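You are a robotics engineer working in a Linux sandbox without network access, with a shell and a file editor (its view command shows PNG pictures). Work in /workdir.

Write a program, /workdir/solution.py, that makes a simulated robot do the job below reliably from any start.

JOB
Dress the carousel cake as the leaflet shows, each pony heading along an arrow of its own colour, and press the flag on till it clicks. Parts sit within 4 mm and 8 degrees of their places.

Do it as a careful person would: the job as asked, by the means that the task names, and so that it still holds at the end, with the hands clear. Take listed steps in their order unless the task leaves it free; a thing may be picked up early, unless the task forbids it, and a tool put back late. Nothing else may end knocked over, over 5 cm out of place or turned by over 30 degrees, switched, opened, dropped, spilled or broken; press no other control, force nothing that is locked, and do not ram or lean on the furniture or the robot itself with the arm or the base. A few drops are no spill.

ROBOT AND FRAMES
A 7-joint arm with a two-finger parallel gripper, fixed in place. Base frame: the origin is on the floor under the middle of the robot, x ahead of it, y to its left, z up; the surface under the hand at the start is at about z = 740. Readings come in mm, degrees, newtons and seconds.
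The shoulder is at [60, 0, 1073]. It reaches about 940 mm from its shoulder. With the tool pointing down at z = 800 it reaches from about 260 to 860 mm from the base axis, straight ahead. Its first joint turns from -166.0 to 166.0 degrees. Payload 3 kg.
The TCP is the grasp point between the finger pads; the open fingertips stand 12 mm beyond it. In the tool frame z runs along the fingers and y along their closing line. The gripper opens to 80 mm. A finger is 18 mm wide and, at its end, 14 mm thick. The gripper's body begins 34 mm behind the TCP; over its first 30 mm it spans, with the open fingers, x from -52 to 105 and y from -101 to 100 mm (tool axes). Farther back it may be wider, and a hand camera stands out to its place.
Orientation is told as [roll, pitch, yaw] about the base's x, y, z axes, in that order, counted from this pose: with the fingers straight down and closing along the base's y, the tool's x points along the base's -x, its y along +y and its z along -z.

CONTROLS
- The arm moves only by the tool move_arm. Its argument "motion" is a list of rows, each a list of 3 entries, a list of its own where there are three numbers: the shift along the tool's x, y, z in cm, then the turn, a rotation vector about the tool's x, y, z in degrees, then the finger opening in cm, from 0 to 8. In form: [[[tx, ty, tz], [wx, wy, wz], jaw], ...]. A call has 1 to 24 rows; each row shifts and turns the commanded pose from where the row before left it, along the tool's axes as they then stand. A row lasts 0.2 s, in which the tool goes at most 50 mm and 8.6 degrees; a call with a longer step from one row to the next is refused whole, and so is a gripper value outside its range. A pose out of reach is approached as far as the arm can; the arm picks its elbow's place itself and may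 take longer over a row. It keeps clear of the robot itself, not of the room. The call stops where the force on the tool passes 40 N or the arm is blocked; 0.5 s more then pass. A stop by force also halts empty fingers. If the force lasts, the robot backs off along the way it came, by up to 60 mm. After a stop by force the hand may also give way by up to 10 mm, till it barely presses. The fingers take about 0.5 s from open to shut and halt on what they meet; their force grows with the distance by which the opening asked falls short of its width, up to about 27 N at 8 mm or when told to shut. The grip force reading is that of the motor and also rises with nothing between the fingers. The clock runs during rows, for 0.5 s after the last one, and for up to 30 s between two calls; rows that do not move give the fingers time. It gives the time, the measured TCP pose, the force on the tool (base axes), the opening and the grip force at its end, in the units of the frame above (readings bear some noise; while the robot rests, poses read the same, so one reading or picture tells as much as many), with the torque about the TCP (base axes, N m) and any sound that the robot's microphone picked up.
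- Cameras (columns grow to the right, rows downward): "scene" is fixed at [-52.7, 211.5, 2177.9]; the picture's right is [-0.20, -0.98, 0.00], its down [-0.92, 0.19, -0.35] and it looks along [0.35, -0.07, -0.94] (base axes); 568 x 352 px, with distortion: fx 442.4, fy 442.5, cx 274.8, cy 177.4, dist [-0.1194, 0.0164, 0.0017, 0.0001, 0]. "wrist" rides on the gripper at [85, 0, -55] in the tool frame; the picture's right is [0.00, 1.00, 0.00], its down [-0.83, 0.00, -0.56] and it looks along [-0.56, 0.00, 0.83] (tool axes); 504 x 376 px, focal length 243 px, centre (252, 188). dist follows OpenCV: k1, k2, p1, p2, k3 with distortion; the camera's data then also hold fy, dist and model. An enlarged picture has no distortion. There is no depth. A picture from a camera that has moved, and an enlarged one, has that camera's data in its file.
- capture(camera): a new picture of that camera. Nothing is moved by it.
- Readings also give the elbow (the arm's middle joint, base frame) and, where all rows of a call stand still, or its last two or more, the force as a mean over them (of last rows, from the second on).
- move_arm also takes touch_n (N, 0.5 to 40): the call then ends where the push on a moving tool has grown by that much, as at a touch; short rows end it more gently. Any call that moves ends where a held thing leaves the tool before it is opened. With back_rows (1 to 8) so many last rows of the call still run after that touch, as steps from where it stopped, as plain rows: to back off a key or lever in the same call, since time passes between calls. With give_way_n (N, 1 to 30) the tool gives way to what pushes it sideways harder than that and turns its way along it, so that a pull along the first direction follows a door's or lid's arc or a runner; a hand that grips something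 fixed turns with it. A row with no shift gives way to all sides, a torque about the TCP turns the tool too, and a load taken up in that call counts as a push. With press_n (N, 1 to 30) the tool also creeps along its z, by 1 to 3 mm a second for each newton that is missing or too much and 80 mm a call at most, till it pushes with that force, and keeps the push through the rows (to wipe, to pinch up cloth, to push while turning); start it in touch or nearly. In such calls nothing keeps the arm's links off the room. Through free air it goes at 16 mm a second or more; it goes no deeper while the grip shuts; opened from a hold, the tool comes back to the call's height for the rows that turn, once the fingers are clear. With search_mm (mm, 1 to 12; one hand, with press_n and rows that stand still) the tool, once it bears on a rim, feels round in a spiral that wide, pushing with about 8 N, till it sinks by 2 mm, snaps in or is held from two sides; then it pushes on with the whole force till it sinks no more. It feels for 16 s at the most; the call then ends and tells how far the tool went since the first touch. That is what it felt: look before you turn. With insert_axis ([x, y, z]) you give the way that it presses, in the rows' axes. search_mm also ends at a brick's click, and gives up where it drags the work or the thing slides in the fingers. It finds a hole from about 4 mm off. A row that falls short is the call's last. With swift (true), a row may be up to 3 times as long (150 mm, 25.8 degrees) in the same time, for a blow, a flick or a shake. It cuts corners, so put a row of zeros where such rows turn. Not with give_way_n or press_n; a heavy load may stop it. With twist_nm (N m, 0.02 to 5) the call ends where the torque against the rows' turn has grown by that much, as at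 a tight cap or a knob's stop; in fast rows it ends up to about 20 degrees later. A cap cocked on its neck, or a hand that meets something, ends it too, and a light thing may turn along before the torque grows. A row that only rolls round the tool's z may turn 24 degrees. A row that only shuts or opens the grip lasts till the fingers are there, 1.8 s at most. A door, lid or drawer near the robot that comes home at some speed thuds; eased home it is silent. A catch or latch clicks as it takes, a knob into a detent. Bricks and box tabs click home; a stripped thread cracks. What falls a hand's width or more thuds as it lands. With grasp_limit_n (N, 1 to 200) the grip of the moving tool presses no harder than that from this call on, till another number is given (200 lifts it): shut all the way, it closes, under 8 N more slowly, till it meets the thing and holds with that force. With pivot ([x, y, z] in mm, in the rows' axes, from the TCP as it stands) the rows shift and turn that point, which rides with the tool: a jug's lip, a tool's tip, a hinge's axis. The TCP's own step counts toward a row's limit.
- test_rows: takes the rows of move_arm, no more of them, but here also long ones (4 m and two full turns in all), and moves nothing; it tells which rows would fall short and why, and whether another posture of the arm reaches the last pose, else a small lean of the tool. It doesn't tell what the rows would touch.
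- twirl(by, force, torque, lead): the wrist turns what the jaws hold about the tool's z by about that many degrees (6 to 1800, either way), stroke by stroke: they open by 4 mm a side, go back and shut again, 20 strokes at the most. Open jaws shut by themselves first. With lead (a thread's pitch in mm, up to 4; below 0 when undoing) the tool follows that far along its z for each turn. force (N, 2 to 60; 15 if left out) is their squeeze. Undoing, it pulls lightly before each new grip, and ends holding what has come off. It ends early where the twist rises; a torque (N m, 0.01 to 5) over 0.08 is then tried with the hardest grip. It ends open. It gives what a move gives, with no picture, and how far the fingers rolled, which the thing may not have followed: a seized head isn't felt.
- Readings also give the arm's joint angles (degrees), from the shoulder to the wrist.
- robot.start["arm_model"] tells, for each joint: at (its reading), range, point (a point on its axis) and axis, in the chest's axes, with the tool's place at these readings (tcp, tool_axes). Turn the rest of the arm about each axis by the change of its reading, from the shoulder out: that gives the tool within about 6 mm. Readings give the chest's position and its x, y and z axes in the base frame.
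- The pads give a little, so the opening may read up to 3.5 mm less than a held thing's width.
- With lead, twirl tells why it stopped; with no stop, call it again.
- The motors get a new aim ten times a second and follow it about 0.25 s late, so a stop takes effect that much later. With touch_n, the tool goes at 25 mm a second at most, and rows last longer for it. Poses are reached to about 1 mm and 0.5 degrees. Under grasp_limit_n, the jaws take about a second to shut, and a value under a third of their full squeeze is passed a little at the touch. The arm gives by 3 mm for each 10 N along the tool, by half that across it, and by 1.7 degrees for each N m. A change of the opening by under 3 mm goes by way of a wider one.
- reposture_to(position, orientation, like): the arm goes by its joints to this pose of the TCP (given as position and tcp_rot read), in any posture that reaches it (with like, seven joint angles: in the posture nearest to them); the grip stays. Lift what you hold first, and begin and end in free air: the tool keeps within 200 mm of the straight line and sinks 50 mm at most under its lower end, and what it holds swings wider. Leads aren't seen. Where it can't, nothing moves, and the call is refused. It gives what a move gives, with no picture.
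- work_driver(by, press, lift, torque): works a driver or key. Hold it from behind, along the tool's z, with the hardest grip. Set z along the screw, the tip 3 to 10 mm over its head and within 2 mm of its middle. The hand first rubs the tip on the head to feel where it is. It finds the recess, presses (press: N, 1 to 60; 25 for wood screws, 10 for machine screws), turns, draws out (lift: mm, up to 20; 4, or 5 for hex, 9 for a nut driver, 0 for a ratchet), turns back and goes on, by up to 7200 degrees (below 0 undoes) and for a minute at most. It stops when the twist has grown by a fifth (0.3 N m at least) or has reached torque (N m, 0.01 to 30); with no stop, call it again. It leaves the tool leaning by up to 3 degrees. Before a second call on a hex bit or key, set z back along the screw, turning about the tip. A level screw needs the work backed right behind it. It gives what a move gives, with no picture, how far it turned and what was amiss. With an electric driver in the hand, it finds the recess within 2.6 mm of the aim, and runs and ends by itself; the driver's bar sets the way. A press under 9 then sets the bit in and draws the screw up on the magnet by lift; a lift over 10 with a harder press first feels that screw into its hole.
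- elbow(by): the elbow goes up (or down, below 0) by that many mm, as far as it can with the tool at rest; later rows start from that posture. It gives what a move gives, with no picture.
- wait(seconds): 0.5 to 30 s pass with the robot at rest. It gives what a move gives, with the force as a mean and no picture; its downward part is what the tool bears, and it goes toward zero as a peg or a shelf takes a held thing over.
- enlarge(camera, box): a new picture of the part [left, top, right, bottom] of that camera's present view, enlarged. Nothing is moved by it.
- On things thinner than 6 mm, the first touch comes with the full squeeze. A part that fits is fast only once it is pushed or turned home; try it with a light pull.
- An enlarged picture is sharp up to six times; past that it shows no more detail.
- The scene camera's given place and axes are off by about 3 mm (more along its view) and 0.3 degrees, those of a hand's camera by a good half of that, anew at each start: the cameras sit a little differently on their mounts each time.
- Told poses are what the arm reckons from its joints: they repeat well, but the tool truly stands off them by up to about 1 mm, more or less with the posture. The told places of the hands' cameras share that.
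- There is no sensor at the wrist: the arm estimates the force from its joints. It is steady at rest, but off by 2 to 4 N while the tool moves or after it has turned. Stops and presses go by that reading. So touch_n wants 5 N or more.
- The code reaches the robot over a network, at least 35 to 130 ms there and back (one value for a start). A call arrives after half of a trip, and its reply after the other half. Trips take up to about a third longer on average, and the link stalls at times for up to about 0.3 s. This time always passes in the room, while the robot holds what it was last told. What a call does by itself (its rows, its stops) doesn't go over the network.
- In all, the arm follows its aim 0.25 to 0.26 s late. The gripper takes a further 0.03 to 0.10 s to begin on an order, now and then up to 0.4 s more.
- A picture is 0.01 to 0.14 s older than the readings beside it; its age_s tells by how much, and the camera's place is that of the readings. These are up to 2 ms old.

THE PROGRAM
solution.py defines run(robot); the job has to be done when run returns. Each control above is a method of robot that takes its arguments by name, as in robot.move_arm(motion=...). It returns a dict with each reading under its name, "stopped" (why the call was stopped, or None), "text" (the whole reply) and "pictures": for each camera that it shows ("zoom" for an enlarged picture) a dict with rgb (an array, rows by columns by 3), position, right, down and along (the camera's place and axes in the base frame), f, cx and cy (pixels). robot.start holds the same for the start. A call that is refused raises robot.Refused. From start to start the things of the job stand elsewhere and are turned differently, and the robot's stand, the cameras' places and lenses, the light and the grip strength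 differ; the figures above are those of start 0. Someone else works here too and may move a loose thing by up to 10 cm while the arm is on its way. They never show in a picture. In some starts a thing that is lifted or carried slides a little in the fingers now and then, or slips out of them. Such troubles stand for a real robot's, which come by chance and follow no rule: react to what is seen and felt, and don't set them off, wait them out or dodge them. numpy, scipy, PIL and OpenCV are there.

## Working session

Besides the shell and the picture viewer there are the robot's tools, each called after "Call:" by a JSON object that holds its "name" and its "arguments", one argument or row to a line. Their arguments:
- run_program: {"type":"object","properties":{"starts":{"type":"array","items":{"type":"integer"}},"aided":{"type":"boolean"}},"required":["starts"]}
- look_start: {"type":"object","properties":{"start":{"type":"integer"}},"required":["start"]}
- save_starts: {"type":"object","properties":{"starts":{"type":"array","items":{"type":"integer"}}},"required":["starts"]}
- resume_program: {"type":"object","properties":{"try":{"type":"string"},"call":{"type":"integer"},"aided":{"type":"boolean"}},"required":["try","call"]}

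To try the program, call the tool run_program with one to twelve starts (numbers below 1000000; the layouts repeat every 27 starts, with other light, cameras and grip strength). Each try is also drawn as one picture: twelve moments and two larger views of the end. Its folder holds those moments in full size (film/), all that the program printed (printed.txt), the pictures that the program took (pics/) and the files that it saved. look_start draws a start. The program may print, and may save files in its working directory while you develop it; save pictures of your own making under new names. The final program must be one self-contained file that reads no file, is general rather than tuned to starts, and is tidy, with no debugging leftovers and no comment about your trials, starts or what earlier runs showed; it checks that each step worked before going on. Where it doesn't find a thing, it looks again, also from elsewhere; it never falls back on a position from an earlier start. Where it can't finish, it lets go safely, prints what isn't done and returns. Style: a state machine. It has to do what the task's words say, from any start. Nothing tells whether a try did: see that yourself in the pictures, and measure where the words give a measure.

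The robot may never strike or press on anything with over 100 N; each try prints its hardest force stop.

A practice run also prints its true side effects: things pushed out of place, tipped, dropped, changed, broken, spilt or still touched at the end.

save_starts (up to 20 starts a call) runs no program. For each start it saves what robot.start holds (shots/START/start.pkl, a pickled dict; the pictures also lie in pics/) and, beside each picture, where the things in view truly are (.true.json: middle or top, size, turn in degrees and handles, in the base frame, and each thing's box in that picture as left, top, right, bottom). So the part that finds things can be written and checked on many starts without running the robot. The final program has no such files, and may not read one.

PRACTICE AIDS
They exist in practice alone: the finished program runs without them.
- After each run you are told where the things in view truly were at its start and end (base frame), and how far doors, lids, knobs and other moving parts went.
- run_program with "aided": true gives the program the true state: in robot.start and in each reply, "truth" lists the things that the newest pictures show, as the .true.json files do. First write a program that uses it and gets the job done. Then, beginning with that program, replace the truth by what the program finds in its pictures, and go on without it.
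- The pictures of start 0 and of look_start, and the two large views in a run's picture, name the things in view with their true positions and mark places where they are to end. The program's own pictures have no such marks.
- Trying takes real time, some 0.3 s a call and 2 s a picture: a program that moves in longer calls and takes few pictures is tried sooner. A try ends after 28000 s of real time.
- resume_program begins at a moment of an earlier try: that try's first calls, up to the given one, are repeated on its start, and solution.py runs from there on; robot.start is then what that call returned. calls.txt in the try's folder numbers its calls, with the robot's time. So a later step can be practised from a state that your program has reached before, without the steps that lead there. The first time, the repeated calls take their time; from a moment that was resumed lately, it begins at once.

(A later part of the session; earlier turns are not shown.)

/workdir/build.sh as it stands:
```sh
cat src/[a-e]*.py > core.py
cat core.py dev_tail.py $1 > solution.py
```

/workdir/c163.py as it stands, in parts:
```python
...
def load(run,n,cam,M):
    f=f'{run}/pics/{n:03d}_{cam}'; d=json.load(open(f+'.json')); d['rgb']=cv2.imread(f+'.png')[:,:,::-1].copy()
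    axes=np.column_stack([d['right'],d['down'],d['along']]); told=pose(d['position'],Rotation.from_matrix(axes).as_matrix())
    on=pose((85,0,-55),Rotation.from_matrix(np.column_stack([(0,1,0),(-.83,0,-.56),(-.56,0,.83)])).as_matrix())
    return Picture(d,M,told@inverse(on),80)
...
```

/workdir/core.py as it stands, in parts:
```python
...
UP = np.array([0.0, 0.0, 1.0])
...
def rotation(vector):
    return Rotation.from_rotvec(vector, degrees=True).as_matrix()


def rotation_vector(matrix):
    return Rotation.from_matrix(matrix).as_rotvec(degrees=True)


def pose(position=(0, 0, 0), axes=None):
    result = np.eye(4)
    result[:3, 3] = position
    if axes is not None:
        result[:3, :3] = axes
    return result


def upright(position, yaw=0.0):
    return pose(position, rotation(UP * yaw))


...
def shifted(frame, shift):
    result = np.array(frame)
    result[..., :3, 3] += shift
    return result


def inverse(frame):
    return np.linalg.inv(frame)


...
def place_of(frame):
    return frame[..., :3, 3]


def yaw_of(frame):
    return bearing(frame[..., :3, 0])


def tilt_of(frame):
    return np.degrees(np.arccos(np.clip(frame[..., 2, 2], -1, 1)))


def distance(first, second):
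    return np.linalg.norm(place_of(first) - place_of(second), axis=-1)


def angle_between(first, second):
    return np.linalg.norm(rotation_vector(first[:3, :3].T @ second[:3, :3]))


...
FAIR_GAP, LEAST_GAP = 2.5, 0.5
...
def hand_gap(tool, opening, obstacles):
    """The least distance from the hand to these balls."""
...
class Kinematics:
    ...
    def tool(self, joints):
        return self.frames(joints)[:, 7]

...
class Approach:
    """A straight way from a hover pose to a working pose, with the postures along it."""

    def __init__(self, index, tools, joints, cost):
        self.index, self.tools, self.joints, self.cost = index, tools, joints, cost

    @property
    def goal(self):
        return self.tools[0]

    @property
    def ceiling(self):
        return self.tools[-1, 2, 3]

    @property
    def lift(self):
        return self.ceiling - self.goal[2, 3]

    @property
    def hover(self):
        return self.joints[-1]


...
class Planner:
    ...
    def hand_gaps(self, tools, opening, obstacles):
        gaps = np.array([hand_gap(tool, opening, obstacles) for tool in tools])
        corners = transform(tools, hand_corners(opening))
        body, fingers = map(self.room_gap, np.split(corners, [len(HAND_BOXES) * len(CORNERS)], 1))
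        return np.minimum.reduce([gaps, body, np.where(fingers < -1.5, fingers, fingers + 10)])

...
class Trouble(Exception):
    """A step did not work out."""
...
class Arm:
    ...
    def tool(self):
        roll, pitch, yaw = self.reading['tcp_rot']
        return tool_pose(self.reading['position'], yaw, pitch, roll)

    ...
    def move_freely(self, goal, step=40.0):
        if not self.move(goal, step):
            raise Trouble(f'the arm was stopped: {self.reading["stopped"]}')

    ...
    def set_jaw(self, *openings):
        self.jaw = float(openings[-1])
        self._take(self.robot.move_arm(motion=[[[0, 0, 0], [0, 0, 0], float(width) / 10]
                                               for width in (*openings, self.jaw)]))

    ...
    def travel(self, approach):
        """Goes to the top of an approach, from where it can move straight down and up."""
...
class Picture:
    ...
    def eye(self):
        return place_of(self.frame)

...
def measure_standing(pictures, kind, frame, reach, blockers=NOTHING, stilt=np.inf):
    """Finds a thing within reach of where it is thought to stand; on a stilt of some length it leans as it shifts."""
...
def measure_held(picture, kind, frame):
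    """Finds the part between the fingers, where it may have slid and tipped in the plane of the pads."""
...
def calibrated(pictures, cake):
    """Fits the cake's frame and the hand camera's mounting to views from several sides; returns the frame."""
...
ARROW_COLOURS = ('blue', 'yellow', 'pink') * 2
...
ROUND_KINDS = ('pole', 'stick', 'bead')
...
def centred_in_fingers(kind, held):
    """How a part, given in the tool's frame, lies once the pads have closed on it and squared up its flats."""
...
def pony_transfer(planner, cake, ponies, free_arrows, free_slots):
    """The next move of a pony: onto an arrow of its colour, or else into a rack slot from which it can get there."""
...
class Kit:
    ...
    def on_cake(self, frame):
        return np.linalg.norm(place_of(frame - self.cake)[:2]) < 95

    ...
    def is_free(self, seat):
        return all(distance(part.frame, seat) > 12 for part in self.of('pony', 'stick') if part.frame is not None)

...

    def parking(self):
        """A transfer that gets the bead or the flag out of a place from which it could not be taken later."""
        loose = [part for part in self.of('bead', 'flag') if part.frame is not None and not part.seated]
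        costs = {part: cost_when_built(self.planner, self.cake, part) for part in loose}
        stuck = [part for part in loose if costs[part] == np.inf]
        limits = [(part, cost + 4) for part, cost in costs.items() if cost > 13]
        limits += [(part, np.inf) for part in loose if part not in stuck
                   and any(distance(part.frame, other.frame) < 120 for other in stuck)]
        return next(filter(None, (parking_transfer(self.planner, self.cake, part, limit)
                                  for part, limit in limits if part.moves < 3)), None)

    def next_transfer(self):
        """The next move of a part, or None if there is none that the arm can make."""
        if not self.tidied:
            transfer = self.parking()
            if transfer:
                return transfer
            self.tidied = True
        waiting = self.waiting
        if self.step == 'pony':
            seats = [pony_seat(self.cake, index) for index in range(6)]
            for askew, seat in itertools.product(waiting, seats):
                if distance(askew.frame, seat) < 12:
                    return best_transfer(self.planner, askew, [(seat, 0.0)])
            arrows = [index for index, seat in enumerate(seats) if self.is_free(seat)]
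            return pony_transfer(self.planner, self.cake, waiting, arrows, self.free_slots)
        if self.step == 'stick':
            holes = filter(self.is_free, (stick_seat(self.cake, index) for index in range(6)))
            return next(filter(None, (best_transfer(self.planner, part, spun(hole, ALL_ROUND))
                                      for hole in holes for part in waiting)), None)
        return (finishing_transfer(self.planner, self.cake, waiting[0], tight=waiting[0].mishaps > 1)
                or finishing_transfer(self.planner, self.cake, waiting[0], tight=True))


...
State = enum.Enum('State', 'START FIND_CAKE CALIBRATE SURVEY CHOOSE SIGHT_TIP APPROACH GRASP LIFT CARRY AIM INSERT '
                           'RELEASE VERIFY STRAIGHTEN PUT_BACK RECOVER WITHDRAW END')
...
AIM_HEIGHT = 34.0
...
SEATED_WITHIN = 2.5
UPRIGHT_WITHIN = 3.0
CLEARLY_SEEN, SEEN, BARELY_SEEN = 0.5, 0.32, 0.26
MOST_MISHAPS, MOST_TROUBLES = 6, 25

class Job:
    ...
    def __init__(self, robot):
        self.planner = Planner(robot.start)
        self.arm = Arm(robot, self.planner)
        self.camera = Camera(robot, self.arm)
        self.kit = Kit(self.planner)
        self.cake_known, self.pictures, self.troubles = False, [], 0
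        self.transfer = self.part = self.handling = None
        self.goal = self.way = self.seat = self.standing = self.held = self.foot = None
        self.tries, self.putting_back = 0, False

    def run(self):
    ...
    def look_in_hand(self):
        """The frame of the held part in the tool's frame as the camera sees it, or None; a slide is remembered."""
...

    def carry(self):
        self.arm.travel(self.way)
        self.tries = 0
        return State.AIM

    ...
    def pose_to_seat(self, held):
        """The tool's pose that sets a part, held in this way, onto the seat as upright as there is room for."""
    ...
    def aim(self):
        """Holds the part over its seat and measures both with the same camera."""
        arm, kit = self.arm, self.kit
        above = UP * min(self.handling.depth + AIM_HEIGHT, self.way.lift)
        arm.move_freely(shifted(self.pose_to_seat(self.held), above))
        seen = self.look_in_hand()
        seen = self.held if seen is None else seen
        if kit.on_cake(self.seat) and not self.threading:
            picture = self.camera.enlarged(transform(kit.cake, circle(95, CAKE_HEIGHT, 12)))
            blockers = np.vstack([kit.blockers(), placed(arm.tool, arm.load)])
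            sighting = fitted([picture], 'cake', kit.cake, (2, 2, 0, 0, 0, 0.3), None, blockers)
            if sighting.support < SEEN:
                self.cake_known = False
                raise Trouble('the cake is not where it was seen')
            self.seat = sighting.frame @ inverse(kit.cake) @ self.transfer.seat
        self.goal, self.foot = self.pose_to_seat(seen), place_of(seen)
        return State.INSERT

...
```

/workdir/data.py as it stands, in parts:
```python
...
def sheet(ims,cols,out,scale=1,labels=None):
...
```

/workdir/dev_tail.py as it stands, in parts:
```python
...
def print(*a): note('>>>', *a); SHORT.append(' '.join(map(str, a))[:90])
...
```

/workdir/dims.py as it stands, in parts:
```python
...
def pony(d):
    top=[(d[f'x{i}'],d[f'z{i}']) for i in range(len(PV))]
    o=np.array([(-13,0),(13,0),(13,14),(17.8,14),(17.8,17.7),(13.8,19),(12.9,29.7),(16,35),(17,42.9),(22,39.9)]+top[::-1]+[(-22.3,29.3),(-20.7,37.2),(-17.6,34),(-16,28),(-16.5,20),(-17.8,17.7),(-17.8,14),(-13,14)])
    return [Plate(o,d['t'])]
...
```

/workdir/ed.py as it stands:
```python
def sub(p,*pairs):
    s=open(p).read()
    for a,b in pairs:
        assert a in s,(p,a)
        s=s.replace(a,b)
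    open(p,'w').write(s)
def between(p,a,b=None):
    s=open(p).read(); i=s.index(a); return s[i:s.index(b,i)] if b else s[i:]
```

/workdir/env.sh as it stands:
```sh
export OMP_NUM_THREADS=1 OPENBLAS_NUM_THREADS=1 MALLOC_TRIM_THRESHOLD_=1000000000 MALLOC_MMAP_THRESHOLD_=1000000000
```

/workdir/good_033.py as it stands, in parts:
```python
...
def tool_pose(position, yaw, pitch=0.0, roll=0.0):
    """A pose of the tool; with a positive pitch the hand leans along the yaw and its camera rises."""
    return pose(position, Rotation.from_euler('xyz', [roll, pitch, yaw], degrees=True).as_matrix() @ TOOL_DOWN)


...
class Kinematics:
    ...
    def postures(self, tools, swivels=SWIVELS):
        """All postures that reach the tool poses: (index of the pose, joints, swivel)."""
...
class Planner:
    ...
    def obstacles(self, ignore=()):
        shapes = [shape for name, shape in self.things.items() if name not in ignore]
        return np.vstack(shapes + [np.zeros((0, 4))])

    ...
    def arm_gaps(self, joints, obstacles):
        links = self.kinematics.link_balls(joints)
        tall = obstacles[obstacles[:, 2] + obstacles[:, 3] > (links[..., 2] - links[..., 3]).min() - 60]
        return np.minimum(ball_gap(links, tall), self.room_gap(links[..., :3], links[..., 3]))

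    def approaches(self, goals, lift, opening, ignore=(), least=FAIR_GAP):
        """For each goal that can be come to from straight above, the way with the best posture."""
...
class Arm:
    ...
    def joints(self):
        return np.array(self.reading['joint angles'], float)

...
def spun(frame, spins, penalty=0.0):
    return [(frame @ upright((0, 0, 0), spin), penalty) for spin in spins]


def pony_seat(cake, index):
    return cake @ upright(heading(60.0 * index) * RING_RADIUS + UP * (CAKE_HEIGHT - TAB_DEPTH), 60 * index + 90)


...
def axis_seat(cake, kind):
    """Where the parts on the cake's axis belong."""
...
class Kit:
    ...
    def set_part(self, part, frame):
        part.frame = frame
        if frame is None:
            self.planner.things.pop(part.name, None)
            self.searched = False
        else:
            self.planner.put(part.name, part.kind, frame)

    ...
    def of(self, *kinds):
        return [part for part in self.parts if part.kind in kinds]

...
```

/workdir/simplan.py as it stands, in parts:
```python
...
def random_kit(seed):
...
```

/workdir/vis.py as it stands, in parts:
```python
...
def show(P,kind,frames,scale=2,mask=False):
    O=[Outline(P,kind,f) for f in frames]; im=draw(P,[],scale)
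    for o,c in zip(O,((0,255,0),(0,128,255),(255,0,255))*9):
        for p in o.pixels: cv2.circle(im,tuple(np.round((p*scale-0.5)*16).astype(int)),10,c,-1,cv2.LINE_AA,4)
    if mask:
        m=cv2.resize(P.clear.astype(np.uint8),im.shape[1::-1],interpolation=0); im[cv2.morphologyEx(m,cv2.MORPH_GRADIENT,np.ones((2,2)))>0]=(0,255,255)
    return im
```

View /workdir/pics/s.png

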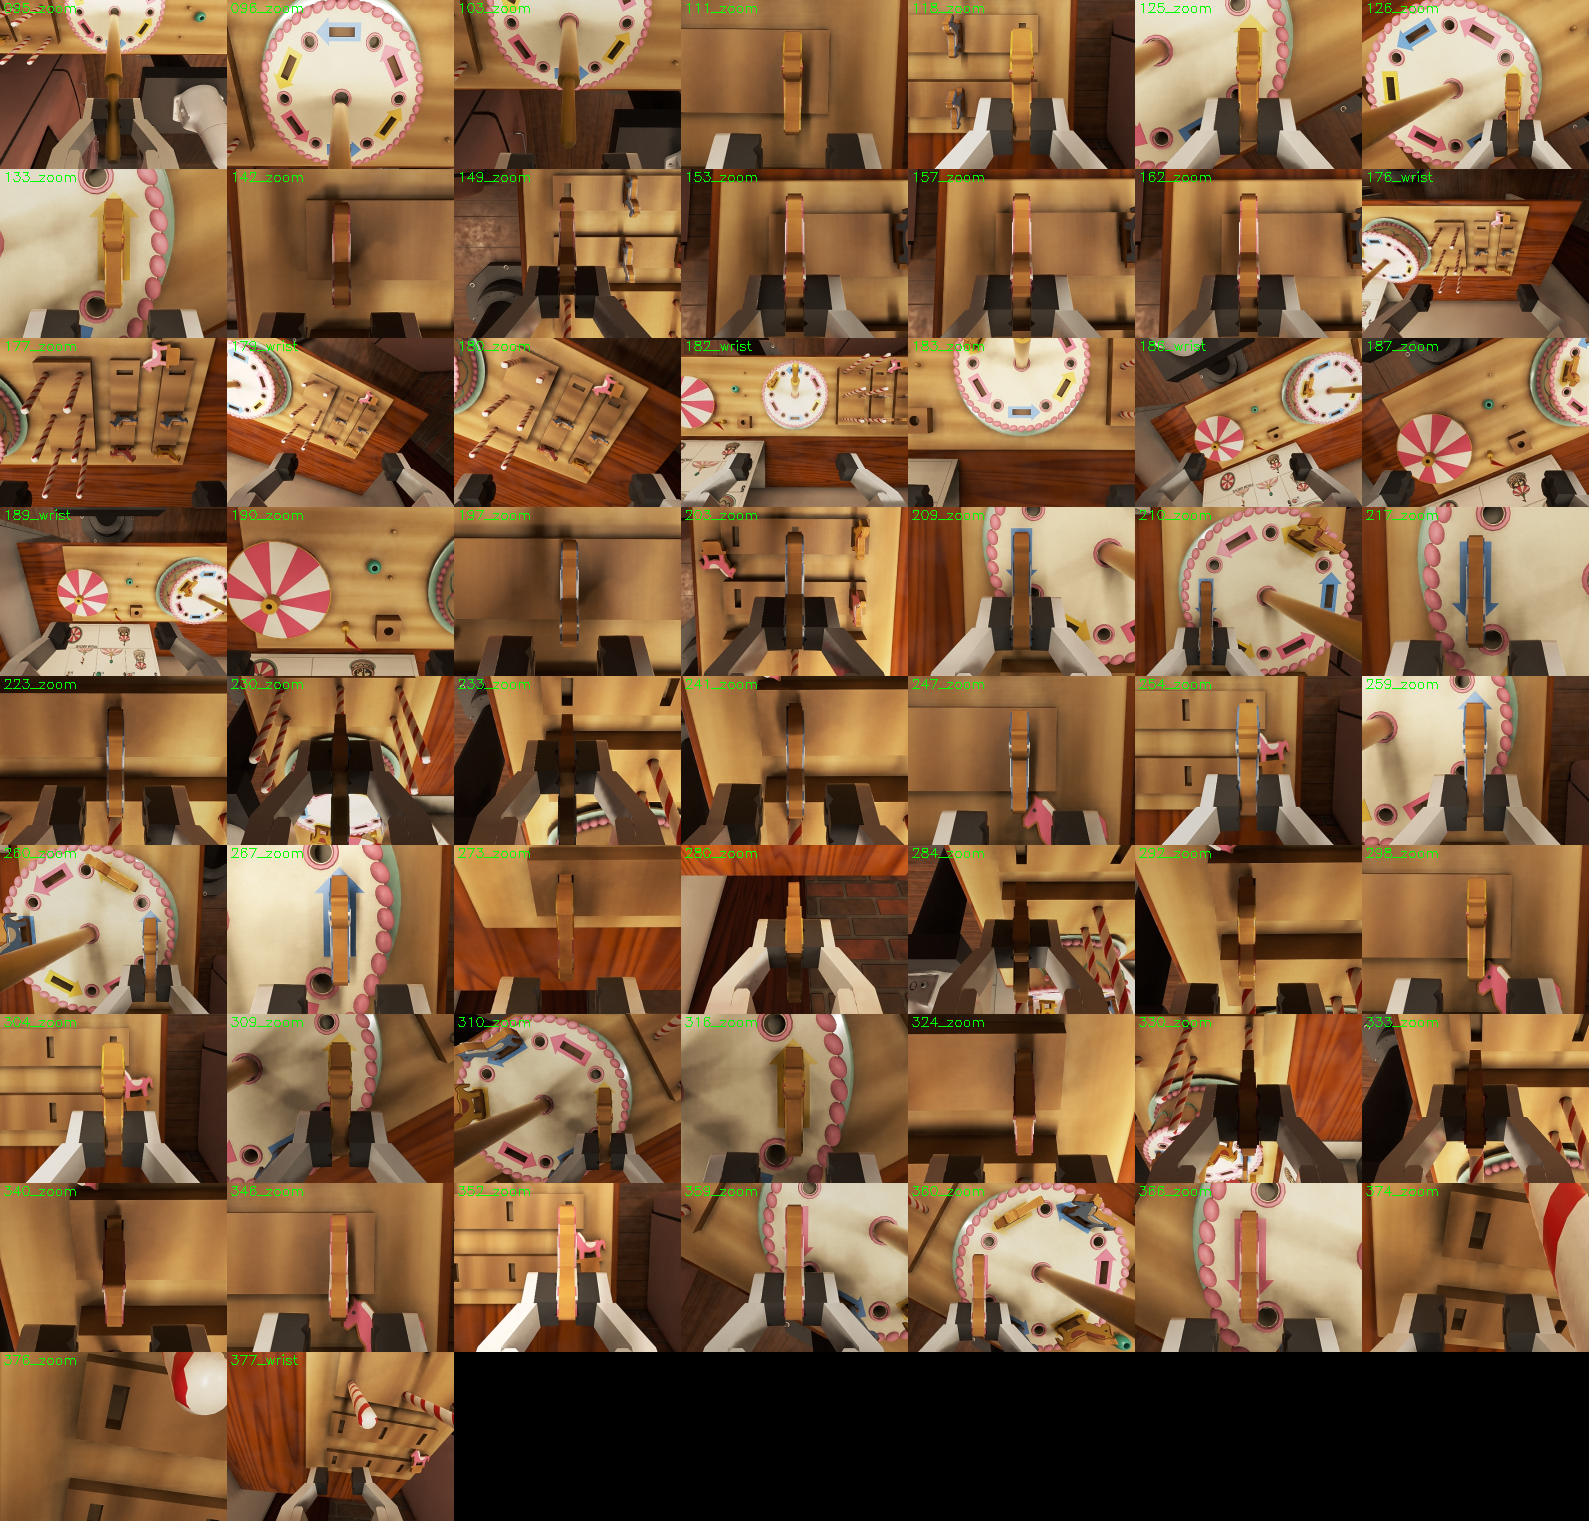

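```bash
cd /workdir; . ./env.sh; cat > p164.py <<'E'
from c163 import *
import vis
r='runs/033_start164'
fs=sorted(os.path.basename(f)[:-4] for f in glob.glob(r+'/pics/*.png')); zs=[f for f in fs if 'zoom' in f][:4]
M=np.eye(4); cake=calibrated([load(r,int(f[:3]),'zoom',M) for f in zs[1:]],upright((415,325,752),0)); print(place_of(cake),place_of(M))
P=load(r,142,'zoom',M); P.opening=22
s=measure_standing([P],'pony',upright((330,710,752),-90),5); stand=s.frame; print('standing',s.support,place_of(stand).round(1),yaw_of(stand))
T=P.tool.copy(); T[2,3]-=45; held=centred_in_fingers('pony',inverse(T)@stand); print('grip',place_of(inverse(held)).round(1),'tilt',180-tilt_of(T))
ims=[vis.show(P,'pony',[stand],2)[:,250:750]]; grasped=held
if __name__=='__main__':
  for n in (149,153,157,162):
    P=load(r,n,'zoom',M); P.opening=7; s=measure_held(P,'pony',P.tool@held); seen=inverse(P.tool)@s.frame; d=inverse(grasped)@seen
    print(n,'tool',place_of(P.tool).round(1),round(180-tilt_of(P.tool),1),'support',round(s.support,2),'slide',place_of(d).round(1),rotation_vector(d[:3,:3]).round(1),'TCP in pony',place_of(inverse(seen)).round(1),'foot',place_of(s.frame).round(1),round(tilt_of(s.frame),1))
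    if distance(seen,held)>3 or angle_between(seen,held)>2.5: held=seen
    if n<160: ims.append(vis.show(P,'pony',[s.frame],2)[:,250:750])
  sheet(ims,4,'pics/s.png',0.85)
E
python p164.py; grep -n "PONY_OUTLINE =" -A8 core.py; grep -n "'pony': \[" -A4 core.py | head
```

```text
[413.5438057  326.6900497  751.06041123] [0.35217608 0.23687114 0.35647807]
standing 0.6799730386660151 [328.9 710.7 751.6] -89.9201089501937
grip [17.3  0.  46.2] tilt 21.762780561524636
149 tool [329.  691.8 957.6] 21.8 support 0.66 slide [ 13.9  -0.3 -12.4] [ -0.2 -20.1   0.2] TCP in pony [23.3  0.1 53.9] foot [328.6 695.2 899. ] 20.1
153 tool [329.2 687.5 853.5] 42.0 support 0.69 slide [ 13.8  -0.2 -12.6] [ -0.1 -20.    0.1] TCP in pony [23.4  0.1 54.1] foot [329.3 711.2 799.5] 0.3
157 tool [328.4 686.9 852.9] 41.9 support 0.7 slide [ 13.8  -0.2 -12.7] [ -0.1 -20.    0. ] TCP in pony [23.4  0.1 54.2] foot [328.5 710.5 798.8] 0.2
162 tool [329.  687.6 852.9] 42.0 support 0.7 slide [ 13.8  -0.2 -12.7] [ -0.1 -20.   -0. ] TCP in pony [23.4  0.1 54.1] foot [329.2 711.1 798.8] 0.2
32:PONY_OUTLINE = np.array([
33-    (-13, 0), (13, 0), (13, 14), (17.8, 14), (17.8, 17.7), (13.8, 19), (12.9, 29.7), (16, 35), (17, 42.9), (22, 39.9),
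34-    (24.7, 42.3), (24.95, 45.4), (18, 54.5), (17.5, 58.5), (16.2, 59.2), (13.9, 56.6), (8.9, 55.4), (5, 49.7),
35-    (2.3, 41.65), (-6.2, 41.6), (-13, 43.4), (-17, 42), (-21.3, 44.05), (-24.9, 39.6), (-25, 29.5), (-22.3, 29.3),
36-    (-20.7, 37.2), (-17.6, 34), (-16, 28), (-16.5, 20), (-17.8, 17.7), (-17.8, 14), (-13, 14)])
37-
38-UP = np.array([0.0, 0.0, 1.0])
39-LEVEL = np.array([1.0, 1.0, 0.0])
40-TOOL_DOWN = np.diag([-1.0, 1.0, -1.0])
976:    'pony': [Plate(PONY_OUTLINE, 6.44, 2.5), Plate(PONY_ICING, 7.9, 2.5), Plate(SADDLE, 8.8), Plate(MANE, 8.8)],
977-    'canopy': [Turned([(90.85, 14.3), (12.9, 49.8), (12.9, 71.7)]),
978-               Marks(ring(90.85, 14.3, 5), ring(12.9, 49.8), ring(12.9, 71.7), ring(5.1, 71.7, 1),
979-                     *[along_outline(on_roof(np.full(2, angle), np.array([16, 90])), 5, closed=False)
980-                       for angle in np.arange(0.0, 360, 30)])],
```

View /workdir/pics/s.png

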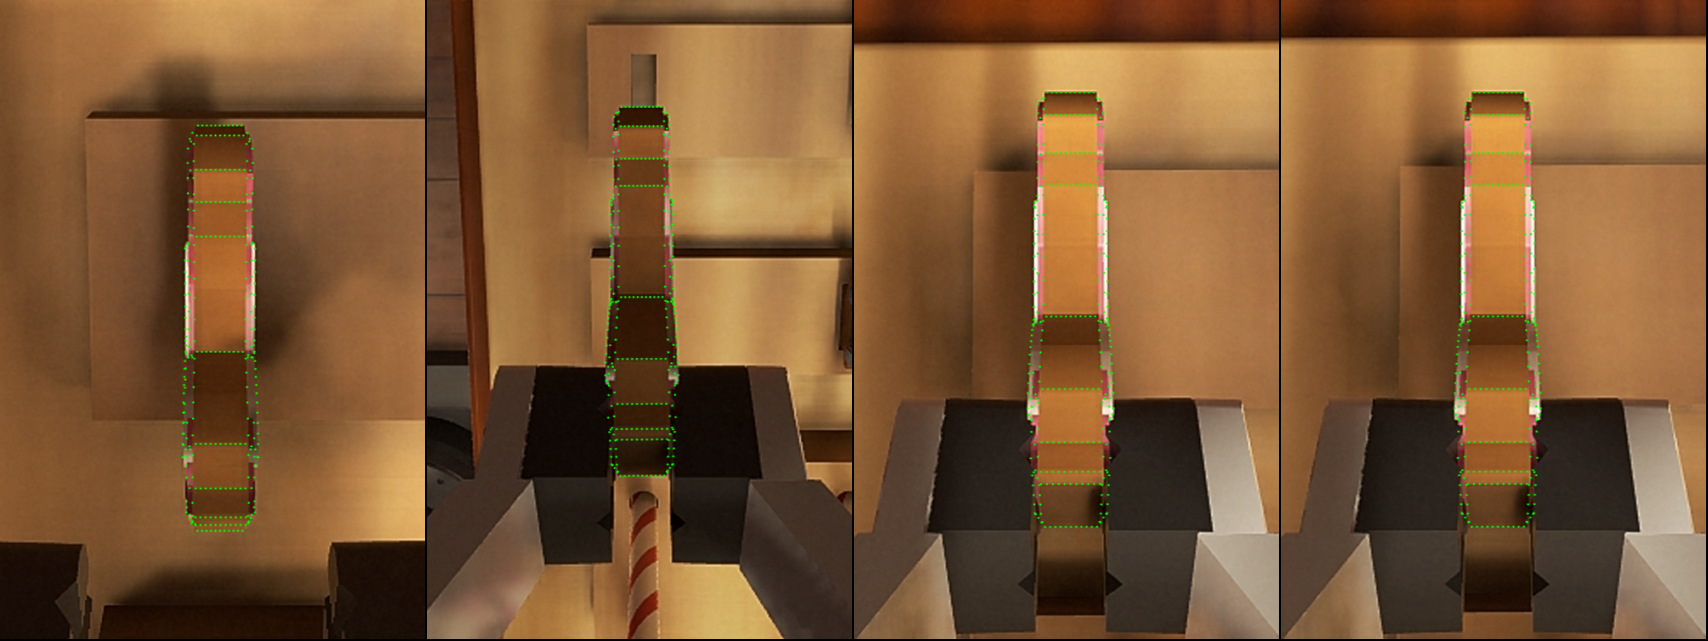

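```bash
cd /workdir; cat > solution.py <<'E'
import numpy as np
from scipy.spatial.transform import Rotation
def run(robot):
    r=robot.start
    def show(tag,r): print(tag,r['position'],r['tcp_rot'],'F',r['wrist_force'],'T',r['ft_torque'],r['joint angles'],r['opening'],r['stopped'])
    show('start',r)
    R=Rotation.from_euler('xyz',r['tcp_rot'],degrees=True).as_matrix()@np.diag([-1.,1,-1])
    d=np.array([0,0,-22.])@R/10/3
    r=robot.move_arm(motion=[[d.tolist(),[0,0,0],0]]*3,touch_n=10); show('down',r); print(r['text'][-400:])
    robot.capture(camera='scene'); robot.capture(camera='wrist')
    r=robot.wait(seconds=1); show('wait',r)
E
```

```text
(no output)
```

Call:
{"name": "resume_program", "arguments": {
  "try": "033_start164",
  "call": 130
}}

```text
start 164: the program ran to its end; ended at 234 s after 4 calls; force stops 0; side effects: carousel pony0 is still touched; carousel stick3 is still touched; picture: runs/034_start164/film.png
truly, at the start (base frame, mm): iced cake middle [415.0, 325.0, 791.0], turned -90.0 degrees; pink pony biscuit middle [330.0, 710.0, 782.0], turned -90.0 degrees; blue pony biscuit middle [410.0, 623.0, 782.0], turned -90.0 degrees; yellow pony biscuit middle [490.0, 710.0, 782.0], turned 90.0 degrees; pink pony biscuit middle [490.0, 623.0, 782.0], turned 90.0 degrees; blue pony biscuit middle [410.0, 710.0, 782.0], turned -90.0 degrees; yellow pony biscuit middle [330.0, 623.0, 782.0], turned -90.0 degrees; candy stick middle [330.0, 550.0, 819.0], turned -90.0 degrees; candy stick middle [410.0, 550.0, 819.0], turned -90.0 degrees; candy stick middle [490.0, 550.0, 819.0], turned -90.0 degrees; candy stick middle [330.0, 495.0, 819.0], turned -90.0 degrees; candy stick middle [410.0, 495.0, 819.0], turned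 -90.0 degrees; candy stick middle [490.0, 495.0, 819.0], turned -90.0 degrees; centre pole middle [502.0, 143.0, 863.0], turned -90.0 degrees; striped canopy middle [432.0, -56.0, 788.0], turned 65.0 degrees; wooden bead middle [384.0, 112.0, 762.0], turned -108.0 degrees
truly, at the end (base frame, mm): iced cake middle [415.0, 325.0, 791.0], turned -90.0 degrees; pink pony biscuit middle [331.0, 711.0, 812.0], turned -90.0 degrees; blue pony biscuit middle [410.0, 623.0, 782.0], turned -90.0 degrees; yellow pony biscuit middle [490.0, 710.0, 782.0], turned 90.0 degrees; pink pony biscuit middle [490.0, 623.0, 782.0], turned 90.0 degrees; blue pony biscuit middle [410.0, 710.0, 782.0], turned -90.0 degrees; yellow pony biscuit middle [380.0, 264.0, 846.0], turned -30.0 degrees; candy stick middle [490.0, 550.0, 819.0], turned -90.0 degrees; candy stick middle [490.0, 495.0, 819.0], turned -90.0 degrees; striped canopy middle [432.0, -56.0, 788.0], turned 65.0 degrees; cake parts board middle [412.0, 325.0, 758.0], turned -90.0 degrees
start [329.2, 686.9, 854.6] [0.4, 42.2, -90.1] F [0.3, -0.3, -1.0] T [0.04, 0.1, -0.08] [30.3, 54.4, 34.7, 99.1, -64.7, -1.0, -160.7] 7.2 None
down [330.4, 689.8, 840.2] [0.9, 42.7, -89.8] F [-0.9, 0.4, 0.8] T [-0.06, -0.09, -0.08] [32.9, 55.8, 31.6, 97.0, -65.8, -3.1, -159.0] 7.2 None
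-0.09, -0.08]
opening: 7.2
finger_force: 35.4
joint angles: [32.9, 55.8, 31.6, 97.0, -65.8, -3.1, -159.0]
elbow: [289.2, 199.8, 1191.8]
joints allow a turn about the tool's z of: [360.0, -50.0]
the forearm leant on something, up to 34 N
chest position: [-0.5, -0.5, 1073.0]
chest axes: [[1.0, 0.0, 0.0004], [0.0, 1.0, 0.0007], [-0.0004, -0.0007, 1.0]]
hardest press of base, trunk or arm so far: 34 N
wait [329.8, 688.1, 835.8] [0.6, 42.4, -90.0] F [-1.3, 1.3, 0.1] T [-0.03, -0.12, -0.03] [32.9, 56.1, 31.4, 97.1, -65.9, -3.1, -159.0] 7.2 None
```

```bash
cd /workdir; . ./env.sh; cp good_033.py solution.py; cat > q164.py <<'E'
from simplan import *
np.set_printoptions(suppress=True,linewidth=150)
kit=random_kit(164); pl=kit.planner
pole=kit.of('pole')[0]; kit.set_part(pole,axis_seat(kit.cake,'pole'))
P={tuple(place_of(p.frame)[:2].round().astype(int)):p for p in kit.of('pony')}
kit.set_part(P[330,623],pony_seat(kit.cake,4)); me=P[330,710]; del pl.things[me.name]
q=np.array([[30.3, 54.4, 34.7, 99.1, -64.7, -1.0, -160.7],[32.9, 55.8, 31.6, 97.0, -65.8, -3.1, -159.0],[32.9, 56.1, 31.4, 97.1, -65.9, -3.1, -159.0]])
print('model gaps',pl.arm_gaps(q,pl.obstacles()),{n:pl.arm_gaps(q[2:],s).round() for n,s in pl.things.items() if 'stick' in n})
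goal=tool_pose((329.2,686.9,806.4),-90.1,42.2,0.4); held=inverse(goal)@me.frame
for lift in (48,160):
    for w in pl.approaches([goal],lift,22,[me.name],0.5): print(lift,w.cost,w.joints[[0,-1]].round(),pl.arm_gaps(w.joints,pl.obstacles()).round())
i,J,s=pl.kinematics.postures(goal[None]); print(np.c_[J,s,pl.arm_gaps(J,pl.obstacles())].round(1))
seats=[s for slot in kit.free_slots+[me.frame] for s,_ in spun(slot,(0,180))]
for w in pl.approaches([s@inverse(held) for s in seats],160,22): print(place_of(seats[w.index]).round(),round(yaw_of(seats[w.index])),round(w.cost,1),w.joints[0].round())
print(pl.kinematics.low,pl.kinematics.high)
E
python q164.py; grep -l "leant" runs/*/out.txt | head -20; grep -h "leant" runs/02[5-9]*/out.txt | cut -c1-200 | head
```

```text
model gaps [  5.49392127 -10.79442872 -13.73393717] {'stick 2': array([24.]), 'stick 3': array([29.]), 'stick 4': array([84.]), 'stick 5': array([-14.]), 'stick 6': array([7.]), 'stick 7': array([71.])}
48 46.8098627340124 [[72. 48.  0. 92. 96. 12. 70.]
 [73. 42. -2. 96. 88. 12. 79.]] [16. 26. 37. 51. 63.]
160 47.2705454978829 [[ 72.  48.   0.  92.  96.  12.  70.]
 [ 79.  30.  -9. 103.  69.  17. 100.]] [ 16.  26.  37.  51.  76. 101. 126. 151. 175.]
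[[ 72.1  48.2   0.   92.1  96.   11.6  70.5   0.   15.5]
 [ 84.1  49.3 -15.3  92.8 102.4  19.3  73.   -0.2  15.5]
 [ 60.2  49.5  15.3  91.9  87.9   3.8  69.8   0.2  15.5]
 [ 95.6  52.9 -30.1  93.8 108.4  27.3  76.4  -0.4  15.5]
 [ 48.6  52.9  30.1  93.6  72.7  -4.3  75.7   0.4  15.5]
 [106.3  59.2 -44.3  95.1 114.8  36.   81.   -0.6  15.5]]
[-164.  -99. -164.    6. -164.  -33. -209.] [164.  99. 164. 174. 164. 179. 119.]
```

```bash
cd /workdir; . ./env.sh; cat hk1.py | head -70; cat >> q164.py <<'E'
print('hand gaps',{n:round(hand_gap(goal,22,s),1) for n,s in pl.things.items()},pl.hand_gaps(goal[None],22,pl.obstacles()))
seats=[s for slot in kit.free_slots+[me.frame] for s,_ in spun(slot,(0,180))]+[pony_seat(kit.cake,i) for i in (2,5)]
for s in seats:
    g=s@inverse(held); print(place_of(s).round(),round(yaw_of(s)),pl.hand_gaps(g[None],22,pl.obstacles()).round(1),len(pl.kinematics.postures(g[None])[0]),[round(w.cost) for w in pl.approaches([g],160,22,(),0.5)])
E
python q164.py | tail -7; grep -n "putting_back\|self.tries" src/*.py
```

```text
import re
DONE = set()
def once(key):
    if key in DONE: return False
    DONE.add(key); print('INJECT', key); return True
def slip(job, h):
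    arm = job.arm
    arm.move(shifted(arm.aim, UP * h), 5); arm.set_jaw(job.handling.opening); arm.move(shifted(arm.aim, UP * 50), 20); arm.set_jaw(0)
def nudge(job, label, by):
    p = [q for q in job.kit.parts if q.label == label][0]
    job.kit.set_part(p, shifted(p.frame, job.planner.board[:3, :3] @ np.array(by, float)))
def seated(job, kind): return sum(p.seated for p in job.kit.of(kind))
SC = {}
def HOOK(job, name):
    if 's' not in SC:
        m = re.findall(r'start(\d+)', os.getcwd()); note('cwd', os.getcwd())
        SC['s'] = {123: 1, 124: 2, 125: 3, 130: 4, 131: 5, 132: 6, 134: 7, 113: 8, 114: 9, 140: 7, 141: 7, 142: 10, 143: 10, 144: 11, 145: 12}.get(int(m[-1]), 0) if m else int(abs(job.arm.robot.start['position'][0]) * 10) % 9 + 1
        print('scenario', SC['s'])
    s, kit, p = SC['s'], job.kit, job.part
    if s == 1 and name == 'verify' and p.kind == 'stick' and seated(job, 'stick') == 6 and once('bead+flag'):
        nudge(job, 'bead', (30, -50, 0)); nudge(job, 'flag', (-35, -45, 0))
    if s == 2 and name == 'verify' and p.kind == 'stick' and seated(job, 'stick') == 6 and once('canopy'): nudge(job, 'canopy', (-50, 50, 0))
    if s == 3 and name == 'verify' and p.kind == 'pony' and seated(job, 'pony') == 2 and once('cake2'): kit.set_cake(kit.cake @ upright((12, -10, 0), 8))
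    if s == 4 and name == 'verify' and p.kind == 'stick' and seated(job, 'stick') == 6 and once('cake6'): kit.set_cake(kit.cake @ upright((15, 20, 0), 5))
    if s == 5 and name == 'grasp' and p.kind in ('pole', 'pony', 'stick') and once('slip ' + p.kind): slip(job, 6)
    if s == 6 and name == 'grasp' and p.kind in LOOSE_KINDS and once('slip ' + p.kind): slip(job, 6)
    if s == 9 and name == 'grasp' and p.kind in LOOSE_KINDS and once('slip ' + p.kind): slip(job, 15)
    if s in (7, 8) and name == 'aim' and p.kind == 'pony' and kit.on_cake(job.seat) and once('askew %d' % min(seated(job, 'pony'), 1)):
        g = pose((0, 0, 7)); side = 1 if (job.held[:3, 0] @ [1, 0, 0]) > 0 else -1
        askew = shifted(job.seat @ g @ pose(axes=rotation([0, 15 * side * (1 if s == 7 else 1), 0])) @ inverse(g), UP * 6)
        job.goal = askew @ inverse(job.held)
hand gaps {'furniture': 50.0, 'cake': 50.0, 'blue pony 8': np.float64(24.5), 'yellow pony 12': 50.0, 'pink pony 11': 50.0, 'blue pony 9': np.float64(35.0), 'yellow pony 13': 50.0, 'stick 2': np.float64(0.6), 'stick 3': np.float64(32.5), 'stick 4': 50.0, 'stick 5': np.float64(45.5), 'stick 6': 50.0, 'stick 7': 50.0, 'pole': 50.0, 'stand': 50.0, 'canopy': 50.0, 'bead': 50.0, 'flag': 50.0} [0.63288386]
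[330. 623. 752.] -90 [-30.1] 6 []
[330. 623. 752.] 90 [11.8] 0 []
[330. 710. 752.] -90 [0.6] 6 [47]
[330. 710. 752.] 90 [42.1] 0 []
[380. 386. 816.] -150 [17.6] 5 [2]
[450. 264. 816.] 30 [21.4] 7 [0]
src/e3_job.py:35:        self.tries, self.putting_back = 0, False
src/e3_job.py:136:        self.way, self.seat, self.putting_back = self.transfer.place, self.transfer.seat, False
src/e3_job.py:266:        self.tries = 0
src/e3_job.py:271:        self.way, self.seat, self.putting_back = self.transfer.pick, self.part.frame, True
src/e3_job.py:292:        if tilt_of(goal @ held) > self.handling.tilt and not self.putting_back:
src/e3_job.py:323:        bottom = -3 if clicks or self.putting_back else 0.3
src/e3_job.py:324:        self.tries, arm.sounds = self.tries + 1, ''
src/e3_job.py:326:        for offset in PROBES[:1 if self.tries == 1 else None]:
src/e3_job.py:335:        if 'snap' in arm.sounds if clicks else short < (SEATED_WITHIN if self.tries < 3 else depth / 2):
src/e3_job.py:337:        if self.tries < 3:
src/e3_job.py:371:            if self.tries < 5:
src/e3_job.py:379:        self.tries, arm.column = self.tries + 1, self.way
src/e3_job.py:392:        if self.arm.holding and not self.putting_back:
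```

```bash
cd /workdir; . ./env.sh; python - <<'E'
from ed import *
p='src/e3_job.py'
sub(p,
("UPRIGHT_WITHIN = 3.0\n","UPRIGHT_WITHIN = 3.0\nSMALL_TURN = 3.0\n"),
("MOST_MISHAPS, MOST_TROUBLES = 6, 25","MOST_CARRIES, MOST_MISHAPS, MOST_TROUBLES = 5, 6, 25"),
("""        self.goal = self.way = self.seat = self.standing = self.held = self.foot = None
        self.tries, self.putting_back = 0, False
""","""        self.goal = self.way = self.seat = self.planned_seat = self.standing = self.held = self.foot = None
        self.tries, self.carried_to, self.putting_back = 0, [], False
"""),
("""        self.way, self.seat, self.putting_back = self.transfer.place, self.transfer.seat, False
        self.arm.set_jaw(self.handling.opening)
        return State.SIGHT_TIP if self.threading else State.APPROACH
""","""        self.carried_to, self.putting_back = [], False
        self.head_for(self.transfer.place, self.transfer.seat)
        self.arm.set_jaw(self.handling.opening)
        return State.SIGHT_TIP if self.threading else State.APPROACH

    def head_for(self, way, seat):
        self.way, self.seat, self.planned_seat, self.tries = way, seat, seat, 0
"""),
(between(p,"    def carry(self):","        seen = self.held if seen is None else seen"),
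'''    def pose_to_seat(self, held, share=1.0):
        """The tool's pose that sets a part, held in this way, onto the seat, with a share of the turn to right it."""
        planned, seat = self.way.goal, self.seat
        if self.part.kind in ROUND_KINDS:
            seat = seat @ upright((0, 0, 0), yaw_of(inverse(seat) @ planned @ held))
        turned = pose(axes=rotation(share * rotation_vector((seat @ inverse(planned @ held))[:3, :3]))) @ planned
        return shifted(turned, place_of(seat - turned @ held))

    def goal_on_way(self, held):
        """The pose to seat the part in which the arm keeps to the posture that was planned for it."""
        goal = self.pose_to_seat(held)
        return goal if angle_between(goal, self.way.goal) < SMALL_TURN else self.pose_to_seat(held, 0.0)

    def carry(self):
        """Takes the part to a way down on which it is as upright as there is room for."""
        self.carried_to.append(self.seat)
        for share in (1.0, 0.75, 0.5):
            goal = self.pose_to_seat(self.held, share)
            ways = [self.way] if angle_between(goal, self.way.goal) < SMALL_TURN / 2 else self.planner.approaches(
                [goal], self.way.lift, self.handling.opening, self.transfer.ignore, LEAST_GAP)
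            if ways:
                self.way = ways[0]
                break
        if tilt_of(self.way.goal @ self.held) > self.handling.tilt and not self.putting_back:
            raise Trouble('the part has tipped too far in the fingers')
        self.arm.travel(self.way)
        return State.AIM

    def put_back(self):
        """Takes the part back to be gripped afresh; a pony goes to whichever slot has room to right it."""
        self.putting_back = True
        self.head_for(self.transfer.pick, self.part.frame)
        if self.part.kind == 'pony':
            seats = [(seat, penalty) for seat, penalty in self.kit.slots_for(self.part)
                     if all(distance(seat, tried) > 12 for tried in self.carried_to)]
            ways = self.planner.approaches([seat @ inverse(self.held) for seat, _ in seats], self.handling.lifts[1],
                                           self.handling.opening, least=LEAST_GAP)
            if ways:
                way = min(ways, key=lambda way: way.cost + seats[way.index][1])
                self.head_for(way, seats[way.index][0])
        return State.CARRY

    def aim(self):
        """Holds the part over its seat and measures both with the same camera."""
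        arm, kit, carried = self.arm, self.kit, self.held
        above = UP * min(self.handling.depth + AIM_HEIGHT, self.way.lift)
        arm.move_freely(shifted(self.goal_on_way(carried), above))
        seen = self.look_in_hand()
        if angle_between(self.held, carried) > SMALL_TURN / 2 and len(self.carried_to) < MOST_CARRIES:
            return State.CARRY
'''),
("inverse(kit.cake) @ self.transfer.seat","inverse(kit.cake) @ self.planned_seat"),
("self.goal, self.foot = self.pose_to_seat(seen), place_of(seen)","self.goal, self.foot = self.goal_on_way(seen), place_of(seen)"),
("        if self.arm.holding and not self.putting_back:\n","        if self.arm.holding and len(self.carried_to) < MOST_CARRIES:\n"))
p='src/e2_kit.py'
sub(p,("""    def parking(self):
""",'''    @property
    def free_arrows(self):
        return [index for index in range(6) if self.is_free(pony_seat(self.cake, index))]

    def slots_for(self, pony):
        """Where a pony that is in the hand may be stood, as (frame, penalty): best where it came from."""
        racks = [seat for slot in self.rack_slots if self.is_free(slot) or distance(slot, pony.frame) < 12
                 for seat in spun(slot, (0, 180), 10.0)]
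        arrows = [(pony_seat(self.cake, index), 20.0) for index in self.free_arrows
                  if pony.label == f'{ARROW_COLOURS[index]} pony' and not self.on_cake(pony.frame)]
        return [(pony.frame, 0.0), *racks, *arrows]

    def parking(self):
'''),
("""            arrows = [index for index, seat in enumerate(seats) if self.is_free(seat)]
            return pony_transfer(self.planner, self.cake, waiting, arrows, self.free_slots)
""","""            return pony_transfer(self.planner, self.cake, waiting, self.free_arrows, self.free_slots)
"""))
E
sh build.sh; cp good_033.py solution.py; awk 'length>120' core.py; sed -n '/^def angle_between/,/^$/p;/^def distance/,/^$/p;/^def tilt_of/,/^$/p' core.py; python - <<'E'
from simplan import *
kit=random_kit(164); print(kit.planner.approaches([],160,22))
E
```

```text
def tilt_of(frame):
    return np.degrees(np.arccos(np.clip(frame[..., 2, 2], -1, 1)))

def distance(first, second):
    return np.linalg.norm(place_of(first) - place_of(second), axis=-1)

def angle_between(first, second):
    return np.linalg.norm(rotation_vector(first[:3, :3].T @ second[:3, :3]))

[]
```

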